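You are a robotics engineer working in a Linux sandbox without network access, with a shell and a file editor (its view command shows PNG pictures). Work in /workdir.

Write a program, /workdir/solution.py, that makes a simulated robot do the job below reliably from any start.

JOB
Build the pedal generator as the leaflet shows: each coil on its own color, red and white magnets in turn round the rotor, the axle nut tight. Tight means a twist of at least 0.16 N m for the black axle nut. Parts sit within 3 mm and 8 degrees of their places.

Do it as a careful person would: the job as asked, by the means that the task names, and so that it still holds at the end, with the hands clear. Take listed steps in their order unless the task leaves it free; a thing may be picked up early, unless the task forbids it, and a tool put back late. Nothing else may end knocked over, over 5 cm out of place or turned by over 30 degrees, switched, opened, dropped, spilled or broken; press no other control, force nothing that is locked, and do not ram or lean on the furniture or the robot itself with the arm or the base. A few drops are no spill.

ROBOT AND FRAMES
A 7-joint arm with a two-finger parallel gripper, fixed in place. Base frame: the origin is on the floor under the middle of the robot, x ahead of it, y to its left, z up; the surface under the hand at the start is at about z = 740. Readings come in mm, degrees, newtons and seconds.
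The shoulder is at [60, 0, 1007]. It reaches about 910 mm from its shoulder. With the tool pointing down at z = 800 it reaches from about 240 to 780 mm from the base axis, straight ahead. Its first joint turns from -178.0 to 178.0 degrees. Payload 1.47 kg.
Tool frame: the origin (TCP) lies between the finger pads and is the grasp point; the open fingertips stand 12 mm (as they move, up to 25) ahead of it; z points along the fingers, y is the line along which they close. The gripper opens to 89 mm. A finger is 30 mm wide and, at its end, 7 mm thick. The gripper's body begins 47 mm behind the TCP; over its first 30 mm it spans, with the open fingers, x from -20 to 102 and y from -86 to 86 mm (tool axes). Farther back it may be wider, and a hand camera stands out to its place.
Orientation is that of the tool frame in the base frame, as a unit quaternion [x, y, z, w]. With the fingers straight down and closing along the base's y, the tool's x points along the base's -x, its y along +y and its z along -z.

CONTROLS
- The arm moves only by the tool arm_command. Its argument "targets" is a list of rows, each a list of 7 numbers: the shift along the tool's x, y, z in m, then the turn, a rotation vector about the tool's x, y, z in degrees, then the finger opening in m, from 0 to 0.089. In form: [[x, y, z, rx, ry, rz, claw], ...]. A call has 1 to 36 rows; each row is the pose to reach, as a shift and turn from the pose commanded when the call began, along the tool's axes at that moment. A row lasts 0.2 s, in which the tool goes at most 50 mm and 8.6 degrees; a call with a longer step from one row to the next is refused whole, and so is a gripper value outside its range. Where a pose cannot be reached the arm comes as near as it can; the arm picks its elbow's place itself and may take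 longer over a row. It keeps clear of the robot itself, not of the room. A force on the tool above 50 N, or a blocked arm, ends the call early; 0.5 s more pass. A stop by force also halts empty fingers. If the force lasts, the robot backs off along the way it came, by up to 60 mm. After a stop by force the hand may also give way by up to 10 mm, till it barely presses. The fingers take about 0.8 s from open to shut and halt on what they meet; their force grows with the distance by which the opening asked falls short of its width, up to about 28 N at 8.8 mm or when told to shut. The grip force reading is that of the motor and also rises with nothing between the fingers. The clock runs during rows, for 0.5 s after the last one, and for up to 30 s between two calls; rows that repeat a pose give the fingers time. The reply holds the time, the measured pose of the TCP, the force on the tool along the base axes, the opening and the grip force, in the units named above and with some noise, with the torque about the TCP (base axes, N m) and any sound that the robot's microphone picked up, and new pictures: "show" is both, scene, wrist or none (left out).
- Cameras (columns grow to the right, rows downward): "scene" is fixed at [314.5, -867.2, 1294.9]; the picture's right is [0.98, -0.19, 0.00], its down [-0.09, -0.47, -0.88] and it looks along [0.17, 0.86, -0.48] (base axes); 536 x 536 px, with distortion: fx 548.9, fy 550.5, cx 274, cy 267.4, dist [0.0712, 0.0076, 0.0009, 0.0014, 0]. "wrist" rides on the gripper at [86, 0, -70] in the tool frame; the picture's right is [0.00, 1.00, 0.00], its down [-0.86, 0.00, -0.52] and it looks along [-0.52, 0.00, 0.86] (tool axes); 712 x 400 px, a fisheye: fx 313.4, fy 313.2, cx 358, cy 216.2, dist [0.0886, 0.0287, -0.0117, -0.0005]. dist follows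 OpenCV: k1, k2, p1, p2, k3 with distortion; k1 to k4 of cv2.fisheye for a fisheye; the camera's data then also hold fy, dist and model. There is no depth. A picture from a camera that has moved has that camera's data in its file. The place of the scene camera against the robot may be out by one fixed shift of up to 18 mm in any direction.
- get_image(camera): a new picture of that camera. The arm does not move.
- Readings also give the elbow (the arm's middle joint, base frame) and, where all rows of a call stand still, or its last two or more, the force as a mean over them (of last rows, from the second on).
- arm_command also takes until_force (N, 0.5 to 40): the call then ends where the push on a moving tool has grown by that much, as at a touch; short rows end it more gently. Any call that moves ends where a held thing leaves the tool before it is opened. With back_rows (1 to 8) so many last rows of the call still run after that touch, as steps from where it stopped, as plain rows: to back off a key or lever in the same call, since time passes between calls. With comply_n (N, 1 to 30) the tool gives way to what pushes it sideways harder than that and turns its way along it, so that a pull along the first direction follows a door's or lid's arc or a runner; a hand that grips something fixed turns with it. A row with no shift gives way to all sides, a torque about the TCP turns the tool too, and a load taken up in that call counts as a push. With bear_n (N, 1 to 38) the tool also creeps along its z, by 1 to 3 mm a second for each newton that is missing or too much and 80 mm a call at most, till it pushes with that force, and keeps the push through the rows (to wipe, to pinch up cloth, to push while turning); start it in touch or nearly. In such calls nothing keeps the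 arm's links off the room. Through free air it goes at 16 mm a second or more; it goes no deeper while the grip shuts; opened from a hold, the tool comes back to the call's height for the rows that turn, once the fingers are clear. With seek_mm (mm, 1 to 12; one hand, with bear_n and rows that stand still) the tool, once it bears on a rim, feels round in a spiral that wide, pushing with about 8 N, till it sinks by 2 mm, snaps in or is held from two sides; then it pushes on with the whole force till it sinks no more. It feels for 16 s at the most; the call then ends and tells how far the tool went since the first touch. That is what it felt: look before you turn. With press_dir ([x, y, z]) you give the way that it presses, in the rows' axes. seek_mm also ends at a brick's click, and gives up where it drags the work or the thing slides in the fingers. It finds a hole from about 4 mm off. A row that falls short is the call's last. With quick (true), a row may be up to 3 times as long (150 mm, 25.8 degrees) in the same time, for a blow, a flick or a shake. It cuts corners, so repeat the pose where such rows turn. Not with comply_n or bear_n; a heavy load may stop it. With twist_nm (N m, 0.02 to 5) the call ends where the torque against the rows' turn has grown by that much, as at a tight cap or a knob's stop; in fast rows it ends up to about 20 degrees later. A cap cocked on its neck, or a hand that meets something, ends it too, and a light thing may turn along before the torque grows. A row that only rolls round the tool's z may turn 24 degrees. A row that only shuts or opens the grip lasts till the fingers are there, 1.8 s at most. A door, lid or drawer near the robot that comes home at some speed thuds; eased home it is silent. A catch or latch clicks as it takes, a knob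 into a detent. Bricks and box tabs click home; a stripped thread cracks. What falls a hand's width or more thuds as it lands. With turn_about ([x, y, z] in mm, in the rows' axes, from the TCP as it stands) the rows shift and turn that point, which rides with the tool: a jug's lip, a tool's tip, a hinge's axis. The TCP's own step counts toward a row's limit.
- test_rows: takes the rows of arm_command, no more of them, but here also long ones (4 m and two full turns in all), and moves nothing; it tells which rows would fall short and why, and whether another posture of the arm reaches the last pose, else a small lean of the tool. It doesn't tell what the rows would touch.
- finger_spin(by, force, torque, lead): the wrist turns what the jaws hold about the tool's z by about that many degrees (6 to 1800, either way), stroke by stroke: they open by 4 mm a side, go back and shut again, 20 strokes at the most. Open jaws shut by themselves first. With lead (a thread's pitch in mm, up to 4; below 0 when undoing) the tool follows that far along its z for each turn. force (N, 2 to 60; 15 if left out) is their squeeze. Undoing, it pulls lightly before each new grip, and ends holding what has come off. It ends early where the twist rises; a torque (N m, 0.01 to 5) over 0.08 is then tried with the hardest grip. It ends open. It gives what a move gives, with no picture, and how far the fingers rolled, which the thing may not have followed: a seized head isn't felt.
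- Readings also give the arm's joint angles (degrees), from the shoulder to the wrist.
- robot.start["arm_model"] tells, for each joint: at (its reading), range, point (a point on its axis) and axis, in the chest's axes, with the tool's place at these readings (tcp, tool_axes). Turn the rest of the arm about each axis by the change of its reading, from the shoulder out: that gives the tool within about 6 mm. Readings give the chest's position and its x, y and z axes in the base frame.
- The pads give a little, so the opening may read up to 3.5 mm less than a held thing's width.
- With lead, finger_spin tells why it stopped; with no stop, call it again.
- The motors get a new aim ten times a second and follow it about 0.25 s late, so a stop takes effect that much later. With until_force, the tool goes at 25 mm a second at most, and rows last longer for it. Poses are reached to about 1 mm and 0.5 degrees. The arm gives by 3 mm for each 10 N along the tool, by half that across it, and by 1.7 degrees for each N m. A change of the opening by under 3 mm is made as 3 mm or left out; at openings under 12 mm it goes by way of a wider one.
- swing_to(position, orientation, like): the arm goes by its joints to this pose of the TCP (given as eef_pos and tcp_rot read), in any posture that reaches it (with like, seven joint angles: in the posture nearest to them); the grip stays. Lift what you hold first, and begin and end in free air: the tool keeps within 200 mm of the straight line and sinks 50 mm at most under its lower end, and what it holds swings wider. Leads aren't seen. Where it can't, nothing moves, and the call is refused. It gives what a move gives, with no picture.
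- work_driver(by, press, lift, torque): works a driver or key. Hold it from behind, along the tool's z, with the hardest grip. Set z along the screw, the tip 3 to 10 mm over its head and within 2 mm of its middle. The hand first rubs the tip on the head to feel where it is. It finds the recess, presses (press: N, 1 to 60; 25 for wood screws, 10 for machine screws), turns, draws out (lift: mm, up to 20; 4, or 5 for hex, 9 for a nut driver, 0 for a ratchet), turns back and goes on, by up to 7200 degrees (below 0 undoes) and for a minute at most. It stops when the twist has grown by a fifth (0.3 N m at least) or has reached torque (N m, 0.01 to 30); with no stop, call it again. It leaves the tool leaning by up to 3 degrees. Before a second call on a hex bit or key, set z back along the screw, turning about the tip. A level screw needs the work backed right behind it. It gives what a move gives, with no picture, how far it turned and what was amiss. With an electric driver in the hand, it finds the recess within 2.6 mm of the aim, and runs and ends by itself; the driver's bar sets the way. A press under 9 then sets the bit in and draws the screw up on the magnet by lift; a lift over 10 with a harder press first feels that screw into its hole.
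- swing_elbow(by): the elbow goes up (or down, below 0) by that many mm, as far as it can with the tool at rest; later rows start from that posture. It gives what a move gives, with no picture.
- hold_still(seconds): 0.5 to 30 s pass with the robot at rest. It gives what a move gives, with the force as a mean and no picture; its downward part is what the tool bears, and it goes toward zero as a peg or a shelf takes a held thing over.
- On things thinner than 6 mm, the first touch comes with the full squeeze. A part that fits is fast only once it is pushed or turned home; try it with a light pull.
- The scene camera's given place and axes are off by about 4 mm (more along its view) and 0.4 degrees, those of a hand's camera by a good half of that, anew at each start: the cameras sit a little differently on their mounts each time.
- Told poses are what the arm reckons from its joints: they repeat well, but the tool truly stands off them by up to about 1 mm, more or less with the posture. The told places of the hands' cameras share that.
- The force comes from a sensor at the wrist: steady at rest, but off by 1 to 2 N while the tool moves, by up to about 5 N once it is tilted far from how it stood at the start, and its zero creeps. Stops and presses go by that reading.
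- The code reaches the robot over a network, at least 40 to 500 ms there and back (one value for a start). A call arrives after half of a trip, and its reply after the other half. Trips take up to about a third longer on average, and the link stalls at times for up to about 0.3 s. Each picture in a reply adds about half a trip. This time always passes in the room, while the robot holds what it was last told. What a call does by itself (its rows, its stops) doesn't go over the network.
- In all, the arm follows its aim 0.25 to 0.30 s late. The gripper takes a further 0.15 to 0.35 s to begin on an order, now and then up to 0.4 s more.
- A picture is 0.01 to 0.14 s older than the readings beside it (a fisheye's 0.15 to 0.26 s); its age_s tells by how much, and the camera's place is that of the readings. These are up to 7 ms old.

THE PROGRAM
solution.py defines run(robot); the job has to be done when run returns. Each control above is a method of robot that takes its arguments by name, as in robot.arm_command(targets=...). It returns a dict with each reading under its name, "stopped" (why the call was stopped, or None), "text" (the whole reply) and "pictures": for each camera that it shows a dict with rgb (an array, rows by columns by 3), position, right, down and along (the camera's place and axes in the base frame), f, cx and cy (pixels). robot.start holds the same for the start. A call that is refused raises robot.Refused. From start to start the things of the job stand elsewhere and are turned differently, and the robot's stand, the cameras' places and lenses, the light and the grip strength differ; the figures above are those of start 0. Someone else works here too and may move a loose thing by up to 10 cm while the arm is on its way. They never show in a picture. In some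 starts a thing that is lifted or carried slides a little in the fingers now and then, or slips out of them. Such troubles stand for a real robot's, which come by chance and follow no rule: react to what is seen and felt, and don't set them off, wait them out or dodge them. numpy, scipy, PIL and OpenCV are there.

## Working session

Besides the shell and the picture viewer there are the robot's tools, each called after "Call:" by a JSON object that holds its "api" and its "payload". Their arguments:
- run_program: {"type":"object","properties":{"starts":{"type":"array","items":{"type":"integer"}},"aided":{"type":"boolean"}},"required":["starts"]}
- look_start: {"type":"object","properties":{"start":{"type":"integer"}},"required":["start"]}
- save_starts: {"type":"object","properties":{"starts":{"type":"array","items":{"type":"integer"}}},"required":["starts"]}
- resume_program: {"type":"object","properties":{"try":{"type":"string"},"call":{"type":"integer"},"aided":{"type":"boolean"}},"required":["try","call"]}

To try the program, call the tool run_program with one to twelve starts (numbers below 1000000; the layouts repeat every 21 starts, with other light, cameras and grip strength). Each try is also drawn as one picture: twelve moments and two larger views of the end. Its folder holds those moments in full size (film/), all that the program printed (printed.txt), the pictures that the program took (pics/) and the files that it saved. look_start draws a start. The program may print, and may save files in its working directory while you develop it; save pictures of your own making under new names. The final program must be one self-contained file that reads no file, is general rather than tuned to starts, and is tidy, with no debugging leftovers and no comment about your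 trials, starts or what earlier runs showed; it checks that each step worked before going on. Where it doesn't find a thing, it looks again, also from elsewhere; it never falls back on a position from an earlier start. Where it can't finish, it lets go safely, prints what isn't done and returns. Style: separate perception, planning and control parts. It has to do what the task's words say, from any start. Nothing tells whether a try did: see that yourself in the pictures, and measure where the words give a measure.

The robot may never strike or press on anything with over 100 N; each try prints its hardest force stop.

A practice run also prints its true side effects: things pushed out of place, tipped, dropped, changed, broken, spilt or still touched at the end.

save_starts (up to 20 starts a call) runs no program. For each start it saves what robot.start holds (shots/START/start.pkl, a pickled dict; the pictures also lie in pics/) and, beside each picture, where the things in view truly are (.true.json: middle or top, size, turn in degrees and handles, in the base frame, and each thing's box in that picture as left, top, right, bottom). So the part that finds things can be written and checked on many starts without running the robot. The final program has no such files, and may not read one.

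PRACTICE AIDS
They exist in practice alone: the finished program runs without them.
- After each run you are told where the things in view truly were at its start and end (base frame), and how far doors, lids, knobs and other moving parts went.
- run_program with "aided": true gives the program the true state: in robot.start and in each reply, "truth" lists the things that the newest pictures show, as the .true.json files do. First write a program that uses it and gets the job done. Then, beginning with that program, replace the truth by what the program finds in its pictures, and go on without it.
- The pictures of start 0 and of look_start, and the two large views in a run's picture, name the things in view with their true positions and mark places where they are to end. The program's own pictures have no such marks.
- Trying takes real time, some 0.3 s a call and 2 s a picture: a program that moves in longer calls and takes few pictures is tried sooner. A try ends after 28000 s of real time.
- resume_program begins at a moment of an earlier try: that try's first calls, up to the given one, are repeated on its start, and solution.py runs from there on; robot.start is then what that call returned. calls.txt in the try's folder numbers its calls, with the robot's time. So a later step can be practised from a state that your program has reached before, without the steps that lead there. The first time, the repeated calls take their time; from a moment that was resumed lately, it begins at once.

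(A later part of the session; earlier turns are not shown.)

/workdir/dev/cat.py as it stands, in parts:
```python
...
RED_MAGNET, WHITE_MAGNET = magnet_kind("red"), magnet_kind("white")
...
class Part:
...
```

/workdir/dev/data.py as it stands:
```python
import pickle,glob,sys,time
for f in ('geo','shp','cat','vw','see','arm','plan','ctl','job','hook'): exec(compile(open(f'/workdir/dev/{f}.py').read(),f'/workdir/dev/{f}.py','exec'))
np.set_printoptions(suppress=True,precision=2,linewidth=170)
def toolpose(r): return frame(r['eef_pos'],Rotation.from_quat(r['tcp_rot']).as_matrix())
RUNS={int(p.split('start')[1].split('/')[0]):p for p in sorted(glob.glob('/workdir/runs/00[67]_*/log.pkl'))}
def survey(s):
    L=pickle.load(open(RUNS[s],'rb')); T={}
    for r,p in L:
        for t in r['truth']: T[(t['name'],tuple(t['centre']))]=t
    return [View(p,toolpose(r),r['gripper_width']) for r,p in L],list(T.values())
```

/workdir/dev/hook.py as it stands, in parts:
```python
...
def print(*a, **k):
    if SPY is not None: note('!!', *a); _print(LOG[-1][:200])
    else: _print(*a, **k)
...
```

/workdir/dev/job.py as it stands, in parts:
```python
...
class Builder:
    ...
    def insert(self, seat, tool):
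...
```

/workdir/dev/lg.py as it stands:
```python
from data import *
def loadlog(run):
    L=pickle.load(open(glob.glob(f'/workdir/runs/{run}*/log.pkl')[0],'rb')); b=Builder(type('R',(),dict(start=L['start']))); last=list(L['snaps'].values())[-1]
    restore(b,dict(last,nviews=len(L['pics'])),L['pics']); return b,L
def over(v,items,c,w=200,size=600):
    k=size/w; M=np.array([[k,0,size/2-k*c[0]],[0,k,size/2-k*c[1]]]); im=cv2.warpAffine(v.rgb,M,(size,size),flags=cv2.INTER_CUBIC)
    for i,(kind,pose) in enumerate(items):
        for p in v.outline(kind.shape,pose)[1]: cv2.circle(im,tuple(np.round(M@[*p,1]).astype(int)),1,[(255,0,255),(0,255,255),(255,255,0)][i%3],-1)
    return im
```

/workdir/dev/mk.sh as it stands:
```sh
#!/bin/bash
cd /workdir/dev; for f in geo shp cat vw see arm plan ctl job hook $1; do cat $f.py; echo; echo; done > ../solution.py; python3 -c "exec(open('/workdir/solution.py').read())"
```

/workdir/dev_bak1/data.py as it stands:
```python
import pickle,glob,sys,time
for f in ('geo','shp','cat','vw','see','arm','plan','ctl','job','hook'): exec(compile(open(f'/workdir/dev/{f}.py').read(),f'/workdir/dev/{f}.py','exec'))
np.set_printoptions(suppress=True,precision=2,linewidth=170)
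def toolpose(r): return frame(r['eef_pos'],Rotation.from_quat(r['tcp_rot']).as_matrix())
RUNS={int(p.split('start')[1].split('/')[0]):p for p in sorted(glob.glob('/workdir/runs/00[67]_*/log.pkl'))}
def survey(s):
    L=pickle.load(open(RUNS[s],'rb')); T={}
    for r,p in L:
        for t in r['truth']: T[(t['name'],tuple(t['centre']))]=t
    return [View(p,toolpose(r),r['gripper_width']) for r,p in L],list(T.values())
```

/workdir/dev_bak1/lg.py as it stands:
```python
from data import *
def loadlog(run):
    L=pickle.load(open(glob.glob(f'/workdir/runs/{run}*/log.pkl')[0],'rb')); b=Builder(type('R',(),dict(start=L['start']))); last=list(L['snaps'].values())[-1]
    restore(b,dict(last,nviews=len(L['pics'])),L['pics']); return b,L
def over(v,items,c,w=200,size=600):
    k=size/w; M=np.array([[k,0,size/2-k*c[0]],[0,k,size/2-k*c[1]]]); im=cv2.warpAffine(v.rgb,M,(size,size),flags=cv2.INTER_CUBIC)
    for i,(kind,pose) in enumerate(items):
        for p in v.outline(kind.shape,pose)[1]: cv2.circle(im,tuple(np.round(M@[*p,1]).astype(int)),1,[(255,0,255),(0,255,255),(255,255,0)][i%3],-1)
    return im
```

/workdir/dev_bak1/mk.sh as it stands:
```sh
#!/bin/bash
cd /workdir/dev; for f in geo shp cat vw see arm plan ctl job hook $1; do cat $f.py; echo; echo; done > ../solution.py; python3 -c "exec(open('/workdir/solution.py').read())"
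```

Call:
{"api": "run_program", "payload": {"starts": [36], "aided": true}}

```text
start 36: the program ran to its end; ended at 825 s after 373 calls; force stops 0; side effects: none; picture: runs/024_start36/film.png
truly, at the start (base frame, mm): stator plate middle [531.0, -64.0, 794.0], turned -88.0 degrees; yellow coil middle [644.0, 64.0, 758.0], turned -104.0 degrees; green coil middle [526.0, 74.0, 758.0], turned -149.0 degrees; blue coil middle [663.0, 126.0, 758.0], turned 93.0 degrees; yellow coil middle [445.0, 115.0, 750.0], turned 45.0 degrees; green coil middle [501.0, 185.0, 758.0], turned -90.0 degrees; blue coil middle [501.0, 260.0, 758.0], turned -90.0 degrees; brass axle sleeve middle [482.0, 35.0, 751.0], turned 3.0 degrees; magnet rotor middle [655.0, 237.0, 774.0], turned -78.0 degrees; north magnet middle [708.0, -171.0, 747.0], turned 29.0 degrees; south magnet middle [446.0, -192.0, 747.0], turned -109.0 degrees; north magnet middle [566.0, -252.0, 756.0], turned -105.0 degrees; south magnet middle [512.0, -195.0, 756.0], turned -117.0 degrees; north magnet middle [315.0, -366.0, 748.0], turned -133.0 degrees; south magnet middle [452.0, -257.0, 748.0], turned 140.0 degrees; north magnet middle [469.0, -320.0, 756.0], turned -106.0 degrees
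truly, at the end (base frame, mm): stator plate middle [531.0, -64.0, 794.0], turned -88.0 degrees; blue coil middle [492.0, -89.0, 763.0], turned 27.0 degrees; yellow coil middle [533.0, -110.0, 763.0], turned -53.0 degrees; green coil middle [490.0, -43.0, 763.0], turned -161.0 degrees; magnet rotor middle [531.0, -64.0, 800.0], turned -104.0 degrees; north magnet middle [396.0, -268.0, 747.0], turned -9.0 degrees; south magnet middle [446.0, -192.0, 747.0], turned -109.0 degrees; north magnet middle [486.0, -52.0, 786.0], turned -14.0 degrees; south magnet middle [554.0, -103.0, 786.0], turned -59.0 degrees; north magnet middle [520.0, -108.0, 786.0], turned 76.0 degrees; south magnet middle [491.0, -87.0, 786.0], turned 31.0 degrees; steel keeper disc middle [703.0, -420.0, 755.0], turned 121.0 degrees; teal drive pulley middle [717.0, -244.0, 756.0], turned -170.0 degrees; black axle nut middle [595.0, -182.0, 752.0], turned 16.0 degrees; magnet kit board middle [595.0, -315.0, 744.0], turned -90.0 degrees
24 74 !! Trying again: the fingers have not closed on the blue coil as they should.
25 76 !! Trying again: the blue coil isn't where it was.
372 823 !! GAVE UP the red magnet could not be fitted
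```

```bash
cd /workdir; python3 dev/brief.py 024
```

```text
/workdir/runs/024_start36/notes.txt
[1] 24 74 !! Trying again: the fingers have not closed on the blue coil as they should.
[1] 25 76 refit blue coil [-6.54 -1.98 5. ] tilt 0>90 score 0.10 1.00
[1] 25 76 !! Trying again: the blue coil isn't where it was.
[1] 26 78 found blue coil [542.65 195.2 758. ] tilt 0 score 0.69
[3] 54 132 down True [-0.5 0.51 15.74 -0.06 -0.31 -0. ] [ 0. -0.3 -0.5] [ 0.04 -0.01 0. ]
[3] 57 136 down True [ 0.3 0.13 16.14 0.04 0.03 0. ] [-0.3 0.1 -0.6] [0.04 0. 0. ]
[3] 60 140 down True [-0.17 0.45 15.93 0.15 -0.01 0.11] [ 0.1 0.1 -0.8] [-0.02 0.01 0. ]
[5] 83 183 down True [-0.28 -0.17 15.43 -0.17 -0.01 0.24] [-0.5 -0.4 -0.7] [ 0.01 -0.02 0. ]
[5] 84 185 in hand [-0.05 -0.07 0.11 0.01 -0.44 0. ] 0.24 1.00
[6] 92 201 grip 21.7 24.8 [-0.3 -0.2 -0.1] [ 0.01 -0.04 0.02] straight False
[6] 98 216 refit sleeve [-0.2 -1.16 0.14] tilt 90>90 score 0.43 1.00
[6] 101 222 grip 21.7 24.7 [ 0. -0.4 0.3] [ 0.02 0. -0.02] straight False
[6] 110 240 grip 22.0 25.0 [ 0.3 -0.5 0.1] [0.01 0.04 0.01] straight False
[6] 116 250 refit sleeve [5.94 0.28 0.18] tilt 90>90 score 0.50 1.00
[6] 119 256 grip 21.7 25.0 [ 0.2 -0.2 0.4] [-0.04 0.01 0. ] straight False
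[6] 125 267 refit sleeve [0.31 0.3 0.1 ] tilt 90>90 score 0.47 1.00
[6] 128 273 grip 21.7 24.6 [-0.2 -0.6 -0.3] [ 0.07 -0.04 -0.06] straight False
[6] 137 289 grip 21.7 24.6 [-0.2 -0.1 0.1] [-0.02 -0.01 -0.02] straight False
[6] 146 306 grip 21.7 24.5 [ 0.2 -0.3 -0.1] [0.02 0.04 0.01] straight False
[6] 147 310 slide 2.5 tilt -0.9 gain 0.12
[6] 147 310 in hand [-1.79 0.31 1.72 0.01 -0.88 0.02] 0.54 1.00
[6] 147 310 truth-before [-0.01 0. 0.84] truth-fit [ 1.67 -0.31 -1.01] brass axle sleeve 1 1
[7] 169 356 down True [ 0.03 -0.72 5.82 -0.04 -0.1 0. ] [-0.6 0. 0.3] [-0.01 0.02 0. ]
[7] 170 358 slide 6.3 tilt 0.2 gain 0.44
[7] 170 358 in hand [ 0.3 -0.03 6.3 0.1 0.23 0.07] 0.63 0.84
[7] 170 358 truth-before [-0.53 -0.32 6.82] truth-fit [-0.73 -0.34 0.52] magnet rotor 0 0
[9] 190 399 slide 2.8 tilt 1.6 gain 0.03
[9] 190 399 in hand [-0.1 0.32 2.81 0. 1.62 0.16] 0.46 1.00
[9] 190 399 truth-before [-0.49 -0.41 0.4 ] truth-fit [-0.15 -0.73 -2.41] south magnet 0 2
[9] 193 405 dip 4.0 False
[9] 194 407 down False [-0.24 -0.25 -2.78 -0.14 -0.2 -0.13] [ 0.7 -1.9 -0.7] [-0.01 -0.09 0.03]
[10] 201 426 stator [-0.18 -2.06 0.06] 0.72 0.71 1
[10] 202 428 stator [0.89 0.98 0.25] 0.55 0.51 1
[12] 224 475 stator [0.08 0.95 0.2 ] 0.47 0.52 1
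[12] 227 482 down False [ 2.42 -1.55 5.74 -0.01 -0.6 -0. ] [-2.8 -0.4 13.2] [0.1 0.01 0.14]
[12] 228 483 move None [-2.35 0.15 -8.26 -0.38 0.42 -0.48] [-11.3 13.4 -1.9 127.2 0.9 39.6 -90.9]
[12] 228 483 in hand [-0. 0. 0. -0. -0. -0.] 0.00 0.00
[12] 228 483 stator [-0.05 -0.16 -0.08] 0.54 0.48 1
[12] 228 483 rotor [-0.28 0.38 -2.6 ] 0.44 0.87 1
[12] 230 487 dip 3.3 False
[13] 239 508 stator [ 0.35 -0.25 0.05] 0.51 0.55 1
[14] 248 529 grip 22.0 24.8 [ 0. -0.7 0.8] [ 0. -0.03 0.03] straight False
[14] 257 555 grip 22.0 25.3 [-0.2 -0.5 0.2] [0.09 0. 0.02] straight False
[14] 266 576 grip 22.0 25.2 [-0.1 -0.5 0.2] [ 0.1 -0.03 0.02] straight False
[14] 275 596 grip 22.0 24.8 [-0.2 0.2 0. ] [-0.01 0.01 0.01] straight False
[14] 276 600 slide 2.8 tilt 0.4 gain 0.10
[14] 276 600 in hand [-2.39 0.01 1.54 -0.04 0.42 0.03] 0.62 1.00
[14] 276 600 truth-before [-0.63 -0.1 -0.58] truth-fit [ 1.78 -0.11 -2.06] north magnet 15 15
[14] 284 616 grip 22.0 25.0 [ 0.1 -0.5 0.1] [0.07 0.01 0.02] straight False
[14] 285 620 slide 2.6 tilt 0.8 gain 0.13
[14] 285 620 in hand [-2.12 0.68 1.44 -0.1 0.78 0.12] 0.62 1.00
[14] 285 620 truth-before [-0.93 0.67 -0.33] truth-fit [ 1.22 -0.02 -1.66] north magnet 15 14
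[14] 293 636 grip 22.0 24.7 [-0.1 0. -0.1] [ 0.01 -0.01 0.01] straight False
[14] 294 640 slide 2.9 tilt 0.5 gain 0.09
[14] 294 640 in hand [-2.18 -0.07 1.97 0.05 0.47 -0.03] 0.59 1.00
[14] 294 640 truth-before [-0.39 -1.03 -0.02] truth-fit [ 1.81 -0.96 -1.92] north magnet 15 15
[14] 302 656 grip 22.0 24.5 [-0.2 -0.2 -0.4] [ 0.03 -0.02 0.02] straight False
[14] 303 660 slide 3.0 tilt 0.2 gain 0.11
[14] 303 660 in hand [-2.42 0.14 1.83 -0.04 0.24 0.03] 0.62 1.00
[14] 303 660 truth-before [-0.21 -0.75 -0.8 ] truth-fit [ 2.22 -0.89 -2.6 ] north magnet 15 15
[14] 311 678 grip 22.0 24.7 [-0.4 -0.1 0.1] [ 0.03 -0.05 0.02] straight False
[14] 320 698 grip 22.0 24.8 [-0.2 0.1 -0.3] [-0.03 -0.02 0.01] straight False
[14] 321 702 slide 2.7 tilt 0.3 gain 0.08
[14] 321 702 in hand [-2.13 0.17 1.79 -0.07 0.3 0.06] 0.61 1.00
[14] 321 702 truth-before [-0.71 -0.23 0.07] truth-fit [ 1.44 -0.41 -1.67] north magnet 15 15
[14] 329 718 grip 22.0 25.0 [-0.5 0. 0. ] [ 0.01 -0.06 0.02] straight False
[14] 330 722 slide 2.4 tilt 0.4 gain 0.09
[14] 330 722 in hand [-2.05 0.48 1.35 -0.24 0.4 0.18] 0.61 1.00
[14] 330 722 truth-before [-0.39 0.07 -0.64] truth-fit [ 1.67 -0.43 -1.93] north magnet 15 15
[14] 335 733 refit red magnet [1.57 2.39 5.52] tilt 90>27 score 0.77 1.00
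[14] 336 738 refit red magnet [-2.14 -0.97 -4.93] tilt 153>90 score 0.64 1.00
[14] 340 749 grip 22.0 25.1 [-0.3 0. -0.3] [ 0.01 -0.03 0.01] straight False
[14] 349 769 grip 22.0 24.5 [-0.5 0.6 0.2] [-0.05 -0.09 0.03] straight False
[14] 350 773 slide 3.4 tilt 0.3 gain 0.11
[14] 350 773 in hand [-2.83 0.6 1.81 -0.16 0.25 0.15] 0.58 1.00
[14] 350 773 truth-before [-1. 0.13 -0.13] truth-fit [ 1.84 -0.49 -1.9 ] north magnet 15 15
[14] 358 789 grip 22.0 25.0 [-0.5 0.2 -0.1] [-0.01 -0.08 0.02] straight False
[14] 359 793 slide 2.9 tilt 0.2 gain 0.11
[14] 359 793 in hand [-2.58 0.7 1.42 -0.16 0.22 0.15] 0.60 1.00
[14] 359 793 truth-before [-0.62 0.4 -0.24] truth-fit [ 1.97 -0.31 -1.63] north magnet 15 15
[14] 367 810 grip 22.0 24.5 [-0.6 0.1 0.2] [-0.01 -0.11 0.04] straight False
[14] 372 823 !! GAVE UP the red magnet could not be fitted
```

```bash
cd /workdir; awk '$1>=88 && $1<=156 || $1>=245 && $1<=282' runs/024*/notes.txt | grep -E "refit|at pick|set down|in hand|truth|move" | sed -E 's/ +/ /g; s/truth-fit.*\]//' | cut -c1-130
```

```text
89 196 refit sleeve [-0.51 -1.01 -0. ] tilt 90>90 score 0.48 1.00
91 200 at pick [-0.06 -0.1 0.15 0.07 0.28 0.28] [ 70.8 29.8 -52.7 132.8 -8.2 38.2 -65.7]
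93 204 in hand [-0.15 0.28 0.11 0.14 0.72 0.23] 0.53 1.00
93 204 truth-before [ 0.04 -0.1 -0.43]  brass axle sleeve 90 90
95 208 set down True [ 0.58 0.41 -0.14]
98 216 refit sleeve [-0.2 -1.16 0.14] tilt 90>90 score 0.43 1.00
100 220 at pick [-0.17 -0.08 -0.35 0.01 0.12 -0.26] [ 65.6 37.8 -47.7 113.7 49. 74.9 14.2]
102 225 in hand [-0.2 0.53 0.02 0.21 0.71 0.37] 0.40 1.00
102 225 truth-before [-0.21 -0.57 0.24]  brass axle sleeve 90 89
104 228 set down True [-0.09 0.32 0.56]
107 234 refit sleeve [-1.22 0.09 -0.59] tilt 90>90 score 0.50 1.00
109 238 at pick [ 0.56 -0.17 0.68 0.15 0.07 0.08] [ 131.6 -34.1 -113.7 145.9 33.7 16. 64.6]
111 242 in hand [-0.15 0.43 0.01 0.22 0.12 0.27] 0.30 1.00
111 242 truth-before [-0.25 -0.76 -0.12]  brass axle sleeve 90 90
113 245 set down True [ 0.2 -0.3 -0.15]
116 250 refit sleeve [5.94 0.28 0.18] tilt 90>90 score 0.50 1.00
118 255 at pick [-0.09 0.08 0.38 0.05 -0.04 0.1 ] [ 134.2 -32.2 -115.3 145. 40.9 16.2 60.5]
120 258 in hand [-0.16 0.65 0.07 0.35 -0.01 0.42] 0.32 1.00
120 258 truth-before [-0.61 -0.31 -0.23]  brass axle sleeve 90 90
122 262 set down True [ 0.34 0.02 -0.06]
125 267 refit sleeve [0.31 0.3 0.1 ] tilt 90>90 score 0.47 1.00
127 271 at pick [-0.01 0.24 0.08 0.12 0.01 0.04] [ 134.8 -31.2 -115.7 145.2 42.9 17.4 58.4]
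129 275 in hand [-0.01 0.47 0.11 0.23 -0.28 0.27] 0.29 1.00
129 275 truth-before [-0.68 -0.23 0.31]  brass axle sleeve 90 90
131 278 set down True [ 0.24 0.4 -0.21]
134 283 refit sleeve [ 0.55 -0.06 0.21] tilt 90>90 score 0.48 1.00
136 288 at pick [ 0.01 0.28 0.48 -0.18 0.08 -0.15] [ 136.6 -29.7 -117.2 144.6 44.3 19. 57.2]
138 291 in hand [-0.17 0.61 0.03 0.33 0.1 0.4 ] 0.31 1.00
138 291 truth-before [-0.07 -0.22 0.61]  brass axle sleeve 90 90
140 295 set down True [-0.4 0.15 -0.17]
143 300 refit sleeve [0.39 0.21 0.2 ] tilt 90>90 score 0.49 1.00
145 304 at pick [ 0.36 -0.31 0.28 0.23 -0.05 -0. ] [ 136. -30.1 -116.8 144.8 44.7 18.6 56.7]
147 310 in hand [-1.79 0.31 1.72 0.01 -0.88 0.02] 0.54 1.00
147 310 truth-before [-0.01 0. 0.84]  brass axle sleeve 1 1
149 314 set down True [-0.2 0.04 -2. ]
152 321 refit sleeve [0.69 0.27 2.01] tilt 0>0 score 0.60 1.00
154 324 at pick [-0.02 -0.42 -0.16 -0.02 0.11 -0.35] [ 49.1 12.9 -14.1 137. 6.1 30.7 5.8]
156 329 in hand [-0.11 0.7 -0.08 0.13 0.02 0. ] 0.39 1.00
156 329 truth-before [-0.61 0.3 -0.35]  brass axle sleeve 0 0
245 523 refit red magnet [-1.01 0. 0. ] tilt 90>90 score 0.71 1.00
247 528 at pick [ 0.2 -0.1 -0.51 -0.04 -0.01 -0.05] [ 28.7 52.7 -43.2 103.1 -31. 14.4 95.4]
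249 534 in hand [-0.52 0.62 -0.13 0.05 0.35 0.02] 0.40 1.00
249 534 truth-before [ 0.1 -0.07 -0.12]  north magnet 15 15
251 540 set down True [-0.04 -0.67 -0.32]
254 548 refit red magnet [0.52 0.04 0.34] tilt 90>90 score 0.63 1.00
256 553 at pick [-0.64 -0.72 -0.38 -0.23 0.1 0.26] [ 110.6 -14.5 -146.2 140.4 -49. 29. -74.5]
258 560 in hand [-0.36 -0.07 -0.19 0.23 0.32 -0.16] 0.59 1.00
258 560 truth-before [-0.84 -0.85 -0.33]  north magnet 15 15
260 565 set down True [ 0.2 -0.33 0.59]
263 570 refit red magnet [-0.15 1.22 -0.62] tilt 90>90 score 0.70 1.00
265 574 at pick [-0.03 0.55 0.02 0.09 0.06 -0. ] [ 89.8 -21.1 -124.9 139.3 -59.2 35.7 -67.7]
267 580 in hand [-0.39 0.68 -0.23 -0.02 0.48 0.06] 0.58 1.00
267 580 truth-before [-0.54 0.09 -0.14]  north magnet 15 15
269 585 set down True [0.35 0.02 0.5 ]
272 590 refit red magnet [-0.5 0.04 -0.48] tilt 90>90 score 0.65 1.00
274 594 at pick [ 0.27 0.1 -0.48 -0.1 -0.27 0.01] [ 87. -22.9 -122.1 139. -61.7 37.1 -66. ]
276 600 in hand [-2.39 0.01 1.54 -0.04 0.42 0.03] 0.62 1.00
276 600 truth-before [-0.63 -0.1 -0.58]  north magnet 15 15
278 606 set down True [ 0.21 0.42 -0.8 ]
281 611 refit red magnet [0.78 2.46 0.76] tilt 90>90 score 0.65 1.00
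```

```bash
cd /workdir/dev; cat > /tmp/a.py <<'E'
import sys,os; sys.path.insert(0,'/workdir/dev')
from lg import *
b,L=loadlog('024'); sc=b.scene; ims=[]
H=[h for h in L['hands'] if h[1]=='red magnet' and Part(RED_MAGNET,h[3]).tilt>10][:3]
for k,name,before,after,true in H:
    print(k,after[:3,:3],sc.views[k].told_tool[:3],sc.views[k+1].told_tool[:3,3])
    ims.append(np.hstack([over(sc.views[k],[(RED_MAGNET,after)],(356,230),400,400),over(sc.views[k+1],[],(356,200),400,400),over(sc.views[k+2],[],(356,200),400,400)]))
for n in (249,253,258,262,267,271):
    print(n,[(t['centre'],t['yaw'],t['tilt']) for t in L['truths'].get(n,[]) if 'north' in t['name'] and (t['tilt']>5)])
cv2.imwrite('/tmp/a.png',np.vstack(ims)[...,::-1])
E
python3 /tmp/a.py
```

```text
89 [[-0.15  0.95  0.26]
 [-0.99 -0.15 -0.04]
 [ 0.   -0.26  0.96]] [[  -0.86    0.15    0.49  378.5 ]
 [   0.13    0.99   -0.08 -264.9 ]
 [  -0.5    -0.     -0.87  891.6 ]] [ 398.  -252.7  887.7]
92 [[-0.78 -0.6   0.16]
 [ 0.62 -0.76  0.2 ]
 [-0.    0.25  0.97]] [[   0.31    0.78    0.54  383.2 ]
 [   0.39   -0.62    0.68 -282.9 ]
 [   0.86    0.     -0.5   886.1 ]] [ 397.  -256.5  886.9]
95 [[-0.78 -0.6   0.16]
 [ 0.62 -0.76  0.2 ]
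 [ 0.    0.25  0.97]] [[   0.31    0.78    0.54  382.8 ]
 [   0.39   -0.62    0.68 -284.1 ]
 [   0.87   -0.     -0.5   887.3 ]] [ 397.2 -255.2  887.6]
249 [([396.0, -268.0, 870.0], -99.0, 15)]
253 [([396.0, -269.0, 747.0], -9.0, 90)]
258 [([395.0, -268.0, 869.0], -39.0, 15)]
262 [([395.0, -268.0, 747.0], -8.0, 90)]
267 [([395.0, -269.0, 869.0], -39.0, 15)]
271 [([395.0, -268.0, 747.0], -9.0, 90)]
```

View /tmp/a.png

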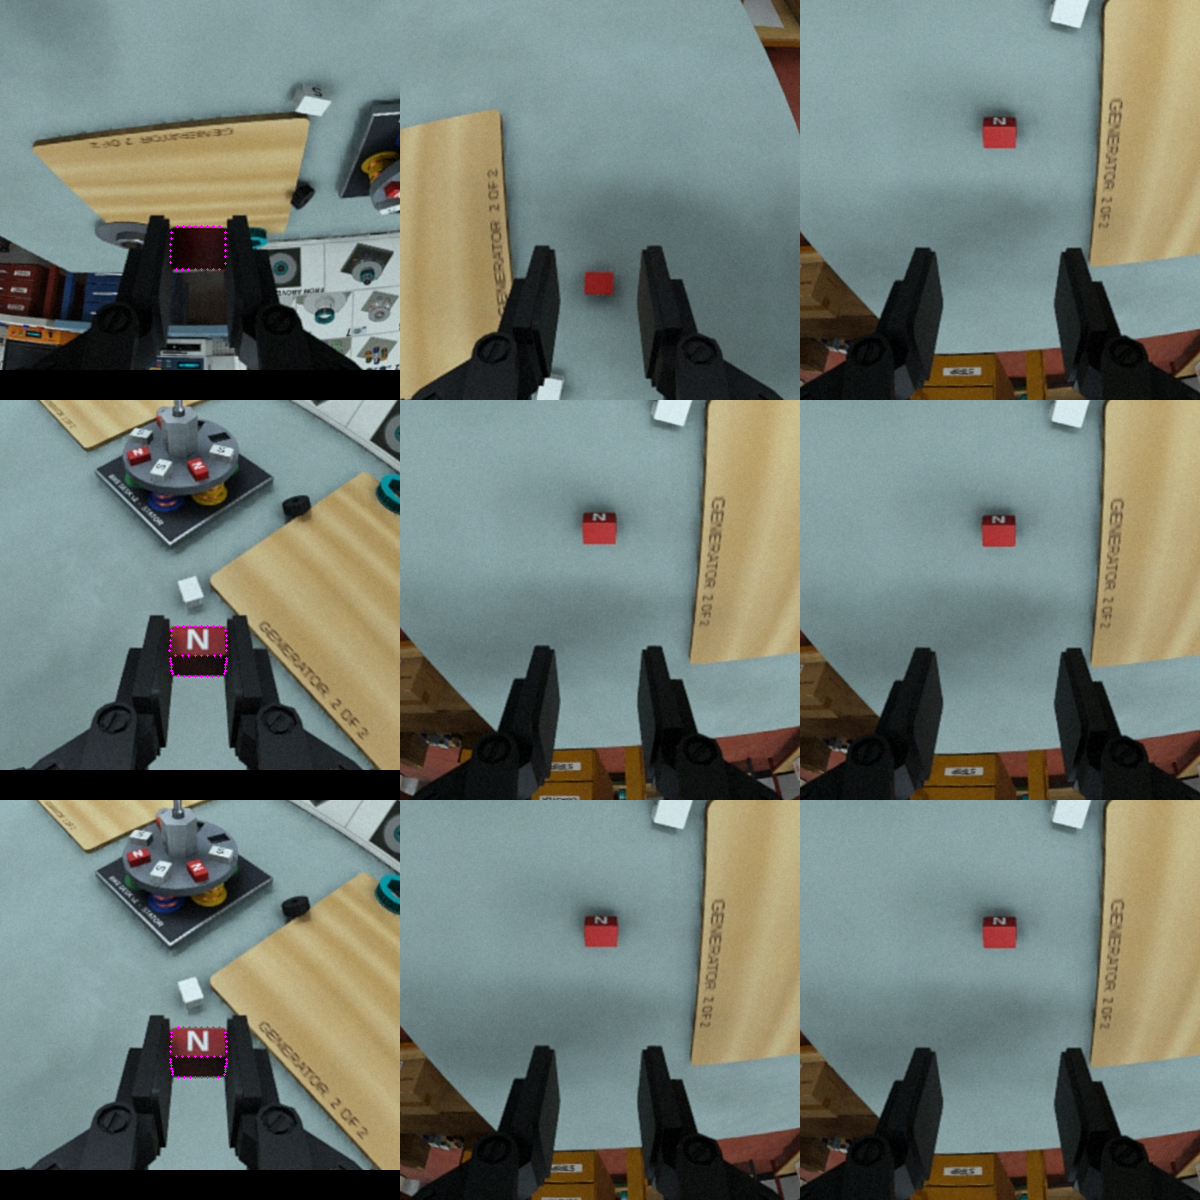

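```bash
cd /workdir; ls; ls dev; wc -l dev/*.py; cat mk.sh
```

```text
dev
dev_bak1
pics
runs
shots
solution.py
start0
arm.py
b1.py
brief.py
cal0.pkl
cam.py
cat.py
ctl.py
data.py
e3.py
ed.py
geo.py
hook.py
job.py
lg.py
log0.pkl
mk.sh
old
plan.py
r1.py
r2.py
r3.py
r4.py
r5.py
r6.py
r7.py
r8.py
r9.py
scene12.pkl
scene22.pkl
scene23.pkl
scene24.pkl
scene25.pkl
scene26.pkl
scene27.pkl
scene29.pkl
scene30.pkl
scene31.pkl
scene32.pkl
scene35.pkl
scene36.pkl
scene37.pkl
scene38.pkl
scene39.pkl
scene40.pkl
scene41.pkl
scene42.pkl
scene7.pkl
see.py
show.py
shp.py
t1.py
t2.py
t3.py
t4.py
t5.py
t6.py
v1.py
v2.py
vw.py
    81 dev/arm.py
    41 dev/b1.py
    29 dev/brief.py
    38 dev/cam.py
   138 dev/cat.py
    67 dev/ctl.py
    10 dev/data.py
    22 dev/e3.py
     9 dev/ed.py
   143 dev/geo.py
    60 dev/hook.py
   309 dev/job.py
     9 dev/lg.py
   305 dev/plan.py
    12 dev/r1.py
    22 dev/r2.py
     7 dev/r3.py
    11 dev/r4.py
    13 dev/r5.py
    33 dev/r6.py
    16 dev/r7.py
    15 dev/r8.py
    10 dev/r9.py
   451 dev/see.py
    14 dev/show.py
    61 dev/shp.py
    16 dev/t1.py
    18 dev/t2.py
     9 dev/t3.py
     5 dev/t4.py
    37 dev/t5.py
     3 dev/t6.py
    12 dev/v1.py
     7 dev/v2.py
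   135 dev/vw.py
  2168 totalcat: mk.sh: No such file or directory
```

```bash
cd /workdir; cat dev/job.py
```

```text
# Where the camera goes to see the table: ahead of and beside the stator, its height, its bearing and the hand's lean.
SURVEY = [(-110, 70, 260, 145, -5), (-150, 240, 290, 115, 24), (90, 320, 290, 70, 22), (100, 90, 280, 25, 12),
          (-90, 0, 280, 0, 15), (60, -70, 270, -25, 28), (90, -320, 290, -70, 22), (-150, -240, 290, -115, 24),
          (-110, -70, 260, -145, -5)]
PITCH, TIGHT = 1.25, 0.16


class Builder:
    """Builds the generator step by step, and looks whether each step has worked."""

    def __init__(self, robot):
        self.scene = Scene()
        self.arm = Arm(robot, self.scene)
        self.planner = Planner(self.arm.kinematics, self.scene)
        self.shoulder = self.arm.kinematics.shoulder
        self.held = self.grip = None
        self.lead = None    # where a part that has gone was last known, and the first view since

    # Moving

    def move(self, poses, claw=None, look=False, **options):
        """Runs through the poses; tells whether the arm stopped at a touch that was asked for."""
        stopped = self.arm.follow(poses, claw, look, **options)
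        miss = difference(self.arm.pose, poses[-1])
        note("  move", stopped, miss * (1, 1, 1, 57, 57, 57), self.arm.reading["joint angles"]) if not options and (stopped or np.abs(miss * (1, 1, 1, 57, 57, 57)).max() > 2.5) else 0
        if self.held and self.arm.opening < self.grip.width - 5:
            name, self.held, self.lead = self.held.kind.name, None, (self.arm.pose[:3, 3], len(self.scene.views))
            raise Trouble(f"the {name} has slipped out of the fingers")
        if stopped and not options:
            raise Trouble("the arm has met something")
        return bool(stopped)

    def hover(self, tool, opening):
        """The pose above this one from which the hand and its load can travel."""
        load = [carry(invert(self.grip.tool), self.held.kind.shape.edges[::5, 0])] if self.held else []
        return raised(tool, opening, TRAVEL_FLOOR, UP if self.held else way_out(tool), load), load

    def travel(self, goal, claw=None):
        """Rises, goes over everything to the goal and takes a view there."""
        arm = self.arm
        top, load = self.hover(arm.aim, arm.opening)
        poses = [top] if top[2, 3] > arm.aim[2, 3] + 1 else []
        poses += self.planner.route((*poses, arm.aim)[0], goal, arm.roll_to(goal), arm.opening, load)
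        self.move(poses, claw, look=True)
        return arm.view()

    # Looking

    def look_from(self, camera):
        """Takes a view with the camera as near to this pose as the arm can bring it."""
        tool = camera @ frame(-CAMERA_SEAT)
        outward = unit((tool[:3, 3] - self.shoulder) * (1, 1, 0))
        tools = [frame(outward * step) @ tool for step in sorted(range(-300, 200, 20), key=abs)]
        for one, reached in zip(tools, self.arm.kinematics.solve(tools)[1]):
            if reached and hand_clear(one, WIDE, self.scene.fixtures):
                return self.travel(one, None if self.held else WIDE)
        return self.scene.views[-1]

    def look_at(self, spot, bearing):
        return self.look_from(shift(*spot[:2], TABLE + 290) @ turn("z", azimuth(spot - self.shoulder) + bearing) @ hand_axes(0, 15))

    def look_around(self, centre, skew=0.0):
        side = -np.sign(self.arm.reading["joint angles"][6])
        centre = shift(*centre[:2], TABLE) @ turn("z", azimuth(centre - self.shoulder) + skew)
        for ahead, beside, height, bearing, lean in SURVEY:
            self.look_from(centre @ shift(ahead, side * beside, height) @ hand_axes(side * bearing, lean))

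    def sight_stator(self, spots):
        """The stator's pose from the last view, or else from a view of one of these spots."""
        for spot in (None, *spots):
            view = self.scene.views[-1] if spot is None else self.look_at(spot, 20)
            pose = self.scene.sight_stator(view, *WORKSPACE)
            if pose is not None:
                return pose
        raise Trouble("the stator is nowhere to be seen")

    def survey(self):
        scene = self.scene
        self.arm.view()
        centre = self.sight_stator([turn("z", bearing)[:3, 0] * 620 for bearing in (-10, -45, 25, -75)])[:3, 3]
        for skew in (0, 20, -20):
            self.look_around(centre, skew)
            if scene.stator or scene.calibrate(centre):
                scene.map_table()
                scene.find_parts(scene.views[-len(SURVEY):], *WORKSPACE)
                if not scene.missing():
                    break
        if not scene.stator:
            raise Trouble("the stator is nowhere to be seen")

    def track(self, seat, view, blockers=()):
        """Brings the generator's pose up to date; if it has been moved, looks for it anew and says so."""
        scene = self.scene
        if scene.track(view, seat.base is ROTOR, blockers):
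            return True
        centre = scene.stator.centre
        self.look_at(centre, -30)
        pose = levelled(self.sight_stator([centre + (*step, 0) for step in regular_polygon(3, 80)]))
        scene.displace(scene.stator, spun_towards(pose, scene.stator.pose, STATOR.symmetry))
        scene.track(scene.views[-1], seat.base is ROTOR)
        return False

    def search(self):
        """Looks for missing parts: where one was last known, and then all over the table."""
        scene = self.scene
        (spot, first), self.lead = self.lead or (None, len(scene.views)), None
        for bearing in (35, -35) if spot is not None else ():
            self.look_at(spot, bearing)
            scene.find_parts(scene.views[first:], spot - 250, spot + 250)
            if not scene.missing():
                return
        self.look_around(scene.stator.centre, wrap(7.0 * len(scene.views), 50))
        scene.find_parts(scene.views[first:], *WORKSPACE)

    def fit_in_hand(self, view):
        """Takes the held part's pose in the fingers from a view."""
        kind, tool = self.held.kind, self.arm.pose
        before = tool @ invert(self.grip.tool)
        blockers = self.scene.blockers(None, before[:3, 3])
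        self.held.pose = held_pose(kind, before, view, blockers)
        note("  in hand", difference(invert(tool) @ self.held.pose, invert(self.grip.tool)) * (1, 1, 1, 57, 57, 57), "%.2f %.2f" % agreement(view, kind, self.held.pose, blockers))
        self.grip = Grip(invert(self.held.pose) @ tool, self.grip.width)

    # Handling

    def pick(self, seat):
        scene, arm = self.scene, self.arm
        if self.lead or not scene.loose(seat.kind):
            self.search()
        part, transfer = self.planner.fetch(sorted(scene.loose(seat.kind), key=lambda one: -one.since), seat)
        for _ in range(3):
            if not transfer:
                raise Trouble(f"no {seat.kind.name} is found within reach")
            view = self.travel(self.hover(transfer.pick, transfer.gap)[0], transfer.gap + 10)
            if not scene.refit(part, view):
                scene.parts.remove(part)
                self.lead = part.centre, len(scene.views) - 1
                raise Trouble(f"the {part.kind.name} isn't where it was")
            _, transfer = self.planner.fetch([part], seat)
            if transfer and np.degrees(np.linalg.norm(difference(transfer.pick, arm.pose)[3:])) < 40:
                break
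        else:
            raise Trouble(f"the views of the {part.kind.name} don't agree")
        pick, width = transfer.pick, transfer.grip.width
        self.move([self.hover(pick, transfer.gap)[0], frame(way_out(pick) * 18) @ pick], transfer.gap)
        part.since = len(scene.views)
        if self.move([pick], until_force=8) and np.linalg.norm(difference(arm.pose, pick)[:3]) > 2.5:
            raise Trouble(f"the fingers have met something on their way to the {part.kind.name}")
        note("  at pick", difference(arm.pose, pick) * (1, 1, 1, 57, 57, 57), arm.reading["joint angles"])
        self.move([arm.aim] * 2, 0)
        note("  grip", arm.opening, arm.reading["gripper_force"], arm.reading["wrist_force"], arm.reading["ft_torque"], "straight", transfer.grip.straight)
        if abs(arm.opening - width) > 3.5:
            self.move([arm.aim] * 2, transfer.gap)
            raise Trouble(f"the fingers have not closed on the {part.kind.name} as they should")
        pose = spun_towards(pick @ invert(transfer.grip.tool), part.pose)
        scene.parts.remove(part)
        self.held, self.grip = part, Grip(invert(pose) @ arm.pose, width)

    def let_go(self, slack):
        """Opens the fingers, rises clear and takes a view."""
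        part, self.held, arm = self.held, None, self.arm
        part.pose, part.since = arm.pose @ invert(self.grip.tool), len(self.scene.views)
        self.move([arm.aim] * 2, self.grip.width + slack)
        self.move([self.hover(arm.aim, arm.opening)[0]], look=True)
        return part, arm.view()

    def put_aside(self):
        """Sets the held part down on a spare spot of the table."""
        for seen in (False, True):
            tools = (self.planner.place(self.grip, *goals, self.arm.wrist_roll) for goals in self.planner.spare_goals(self.held))
            tool = next((one for one in tools if one is not None), None)
            if tool is None:
                raise Trouble(f"there is no way to set the {self.held.kind.name} down")
            if not seen:
                self.fit_in_hand(self.travel(self.hover(tool, self.grip.width)[0]))
        top = self.hover(tool, self.grip.width)[0]
        self.move(self.planner.route(self.arm.aim, top, self.arm.roll_to(top), self.grip.width) + [frame(UP * 12) @ tool])
        touched = self.move([frame(UP * height) @ tool for height in (4, 2, 0, -2, -4)], until_force=3)
        note("  set down", touched, difference(self.arm.pose, tool)[:3])
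        self.scene.parts.append(self.let_go(10)[0])

    def goal(self, seat, view):
        """The pose at which the held part is to be let go, from a view of it and of its seat."""
        self.held.pose = self.arm.pose @ invert(self.grip.tool)
        if not self.track(seat, view, self.held.solids):
            raise Trouble("the stator isn't where it was")
        goal = frame(UP * seat.drop) @ self.scene.base(seat.base).pose @ seat.pose
        return spun_towards(goal, self.held.pose, seat.symmetry)

    def lower(self, seat, goal, attempt):
        """Brings the held part down into its seat; gives how far above the goal it has stopped."""
        arm, entry = self.arm, frame(UP * (seat.entry - seat.drop)) @ goal
        depth, ways = seat.entry - seat.drop, self.planner.lead_ins(seat.kind, entry, self.grip)
        if ways:
            way = ways[attempt % len(ways)]
            self.move([entry @ way.pose(0, -4) @ self.grip.tool])
            self.move([entry @ way.pose(0, dip) @ self.grip.tool for dip in np.arange(-2, 5, 1.2)], until_force=3)
            dip = -carry(invert(entry) @ arm.pose @ invert(self.grip.tool), (*way.pivot, 0))[2]
            note("  dip %.1f" % dip, bool(arm.reading["stopped"]))
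            stages = [(stage, dip) for stage in (0.33, 0.67, 1, 1.25, 1.5, 1.75, 2)] + [(2, dip + 1.5), (2.5, dip + 3.5)]
            poses = [entry @ way.pose(*stage) for stage in stages]
        else:
            self.move([frame(UP * 3) @ entry @ self.grip.tool])
            poses = [goal] if seat.kind is not NUT else [entry]
        poses += [] if seat.drop else [frame(UP * -3) @ poses[-1] if not ways else frame(UP * -2) @ goal]
        stopped = self.move([pose @ self.grip.tool for pose in poses], until_force=15 if ways or seat.kind in (SLEEVE, ROTOR, BEARING) else 6)
        note("  down", stopped, difference(arm.pose @ invert(self.grip.tool), goal) * (1, 1, 1, 57, 57, 57), arm.reading["wrist_force"], arm.reading["ft_torque"])
        return (arm.pose @ invert(self.grip.tool))[2, 3] - goal[2, 3]

    def insert(self, seat, tool):
        view = self.travel(self.hover(tool, self.grip.width)[0])
        self.fit_in_hand(view)
        goal = self.goal(seat, view)
        for attempt in range(5):
            above = frame(UP * (seat.entry - seat.drop + 6)) @ goal @ self.grip.tool
            poses = [frame(UP * (self.arm.aim[2, 3] - above[2, 3])) @ above, above] if not attempt else [frame(UP * (above[2, 3] - self.arm.aim[2, 3])) @ self.arm.aim, above]
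            look = attempt or seat.kind in (*MAGNETS, COVER, PULLEY)
            self.move(poses, look=look)
            if look:
                view = self.arm.view()
                if attempt:
                    self.fit_in_hand(view)
                goal = self.goal(seat, view)
            if self.lower(seat, goal, attempt) < (2.5 if seat.kind is not NUT else seat.entry):
                return
        self.put_aside()
        raise Trouble(f"the {seat.kind.name} doesn't go into its place")

    def tighten(self):
        """Starts the held nut on its thread, screws it down and tries its twist."""
        arm, nut = self.arm, self.arm.aim @ invert(self.grip.tool)
        rolls = np.arange(8, min(200, 165 - arm.wrist_roll), 8)
        self.move([nut @ turn("z", -roll) @ self.grip.tool for roll in (0, *rolls)], bear_n=5)
        part, self.held = self.held, None
        self.move([arm.aim] * 2, self.grip.width + 10)
        centred = shift(*self.scene.stator.centre[:2], arm.pose[2, 3]) @ hand_axes(azimuth(arm.pose[:, 0]))
        note("  centre", difference(centred, arm.pose)[:3])
        self.move([centred])
        for _ in range(8):
            if arm.spin(PITCH, 1.4 * TIGHT):
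                self.move([arm.aim] * 2, 0)
                rolls = [arm.aim @ turn("z", roll) for roll in np.arange(0.4, 4, 0.4)]
                tight = self.move(rolls, twist_nm=1.2 * TIGHT)
                note("  twist", tight, arm.reading["ft_torque"], arm.opening)
                self.move([arm.aim] * 2, self.grip.width + 14)
                if tight:
                    self.move([self.hover(arm.aim, arm.opening)[0]], look=True)
                    return part, arm.view()
        raise Trouble("the nut doesn't come tight")

    def confirm(self, seat, part, view):
        """Checks that the part sits in its seat, from other sides too if the first view leaves it open."""
        scene, base, first = self.scene, self.scene.base(seat.base), len(self.scene.views) - 1
        for bearing in (None, 60, -60):
            view = view if bearing is None else self.look_at(scene.stator.centre, bearing)
            if self.track(seat, view, part.solids):
                place = spun_towards(base.pose @ seat.pose, part.pose, seat.symmetry)
                pose = scene.seated(seat.kind, place, view)
                if pose is not None:
                    return scene.parts.append(Part(seat.kind, frame(place[:3, 3]) @ turn("z", azimuth(pose[:, 0])), base=base))
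        self.lead = part.centre, first
        raise Trouble(f"the {seat.kind.name} isn't seen in its place")

    def fit(self, seat):
        """Fetches a part and puts it into this seat."""
        troubles = 0
        for _ in range(14):
            try:
                if not self.held:
                    self.pick(seat)
                roll = -100 if seat.kind is NUT else self.arm.wrist_roll
                tool = self.planner.place(self.grip, *self.planner.seat_goals(seat), roll) if self.grip.straight else None
                if tool is None:
                    self.put_aside()
                    continue
                self.insert(seat, tool)
                return self.confirm(seat, *(self.tighten() if seat.kind is NUT else self.let_go(4)))
            except Trouble as trouble:
                print(f"Trying again: {trouble}.")
                troubles += 1
                if troubles > 3: break
        raise Trouble(f"the {seat.kind.name} could not be fitted")

    def withdraw(self):
        """Sets down what is still in the hand, and takes the hand clear."""
        arm = self.arm
        if self.held:
            with suppress(Trouble):
                self.put_aside()
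        if self.held:
            self.move([frame(UP * (TABLE - arm.aim[2, 3])) @ arm.aim], until_force=4)
            self.let_go(10)
        top = self.hover(arm.aim, arm.opening)[0]
        arm.follow([frame(UP * (max(top[2, 3] - arm.aim[2, 3], 0) + 60)) @ arm.aim])


def run(robot):
    builder, undone = Builder(robot), [kind.name for kind in LOOSE_KINDS]
    try:
        builder.survey()
        seats = plan_seats(builder.scene, builder.shoulder)
        undone = [seat.kind.name for seat in seats]
        for seat in seats:
            builder.fit(seat)
            undone.pop(0)
        print("The generator is built, and its nut is tight.")
    except (Trouble, robot.Refused) as trouble:
        print(f"Stopped: {trouble}. Not done: {', '.join(undone)}.")
    builder.withdraw()
```

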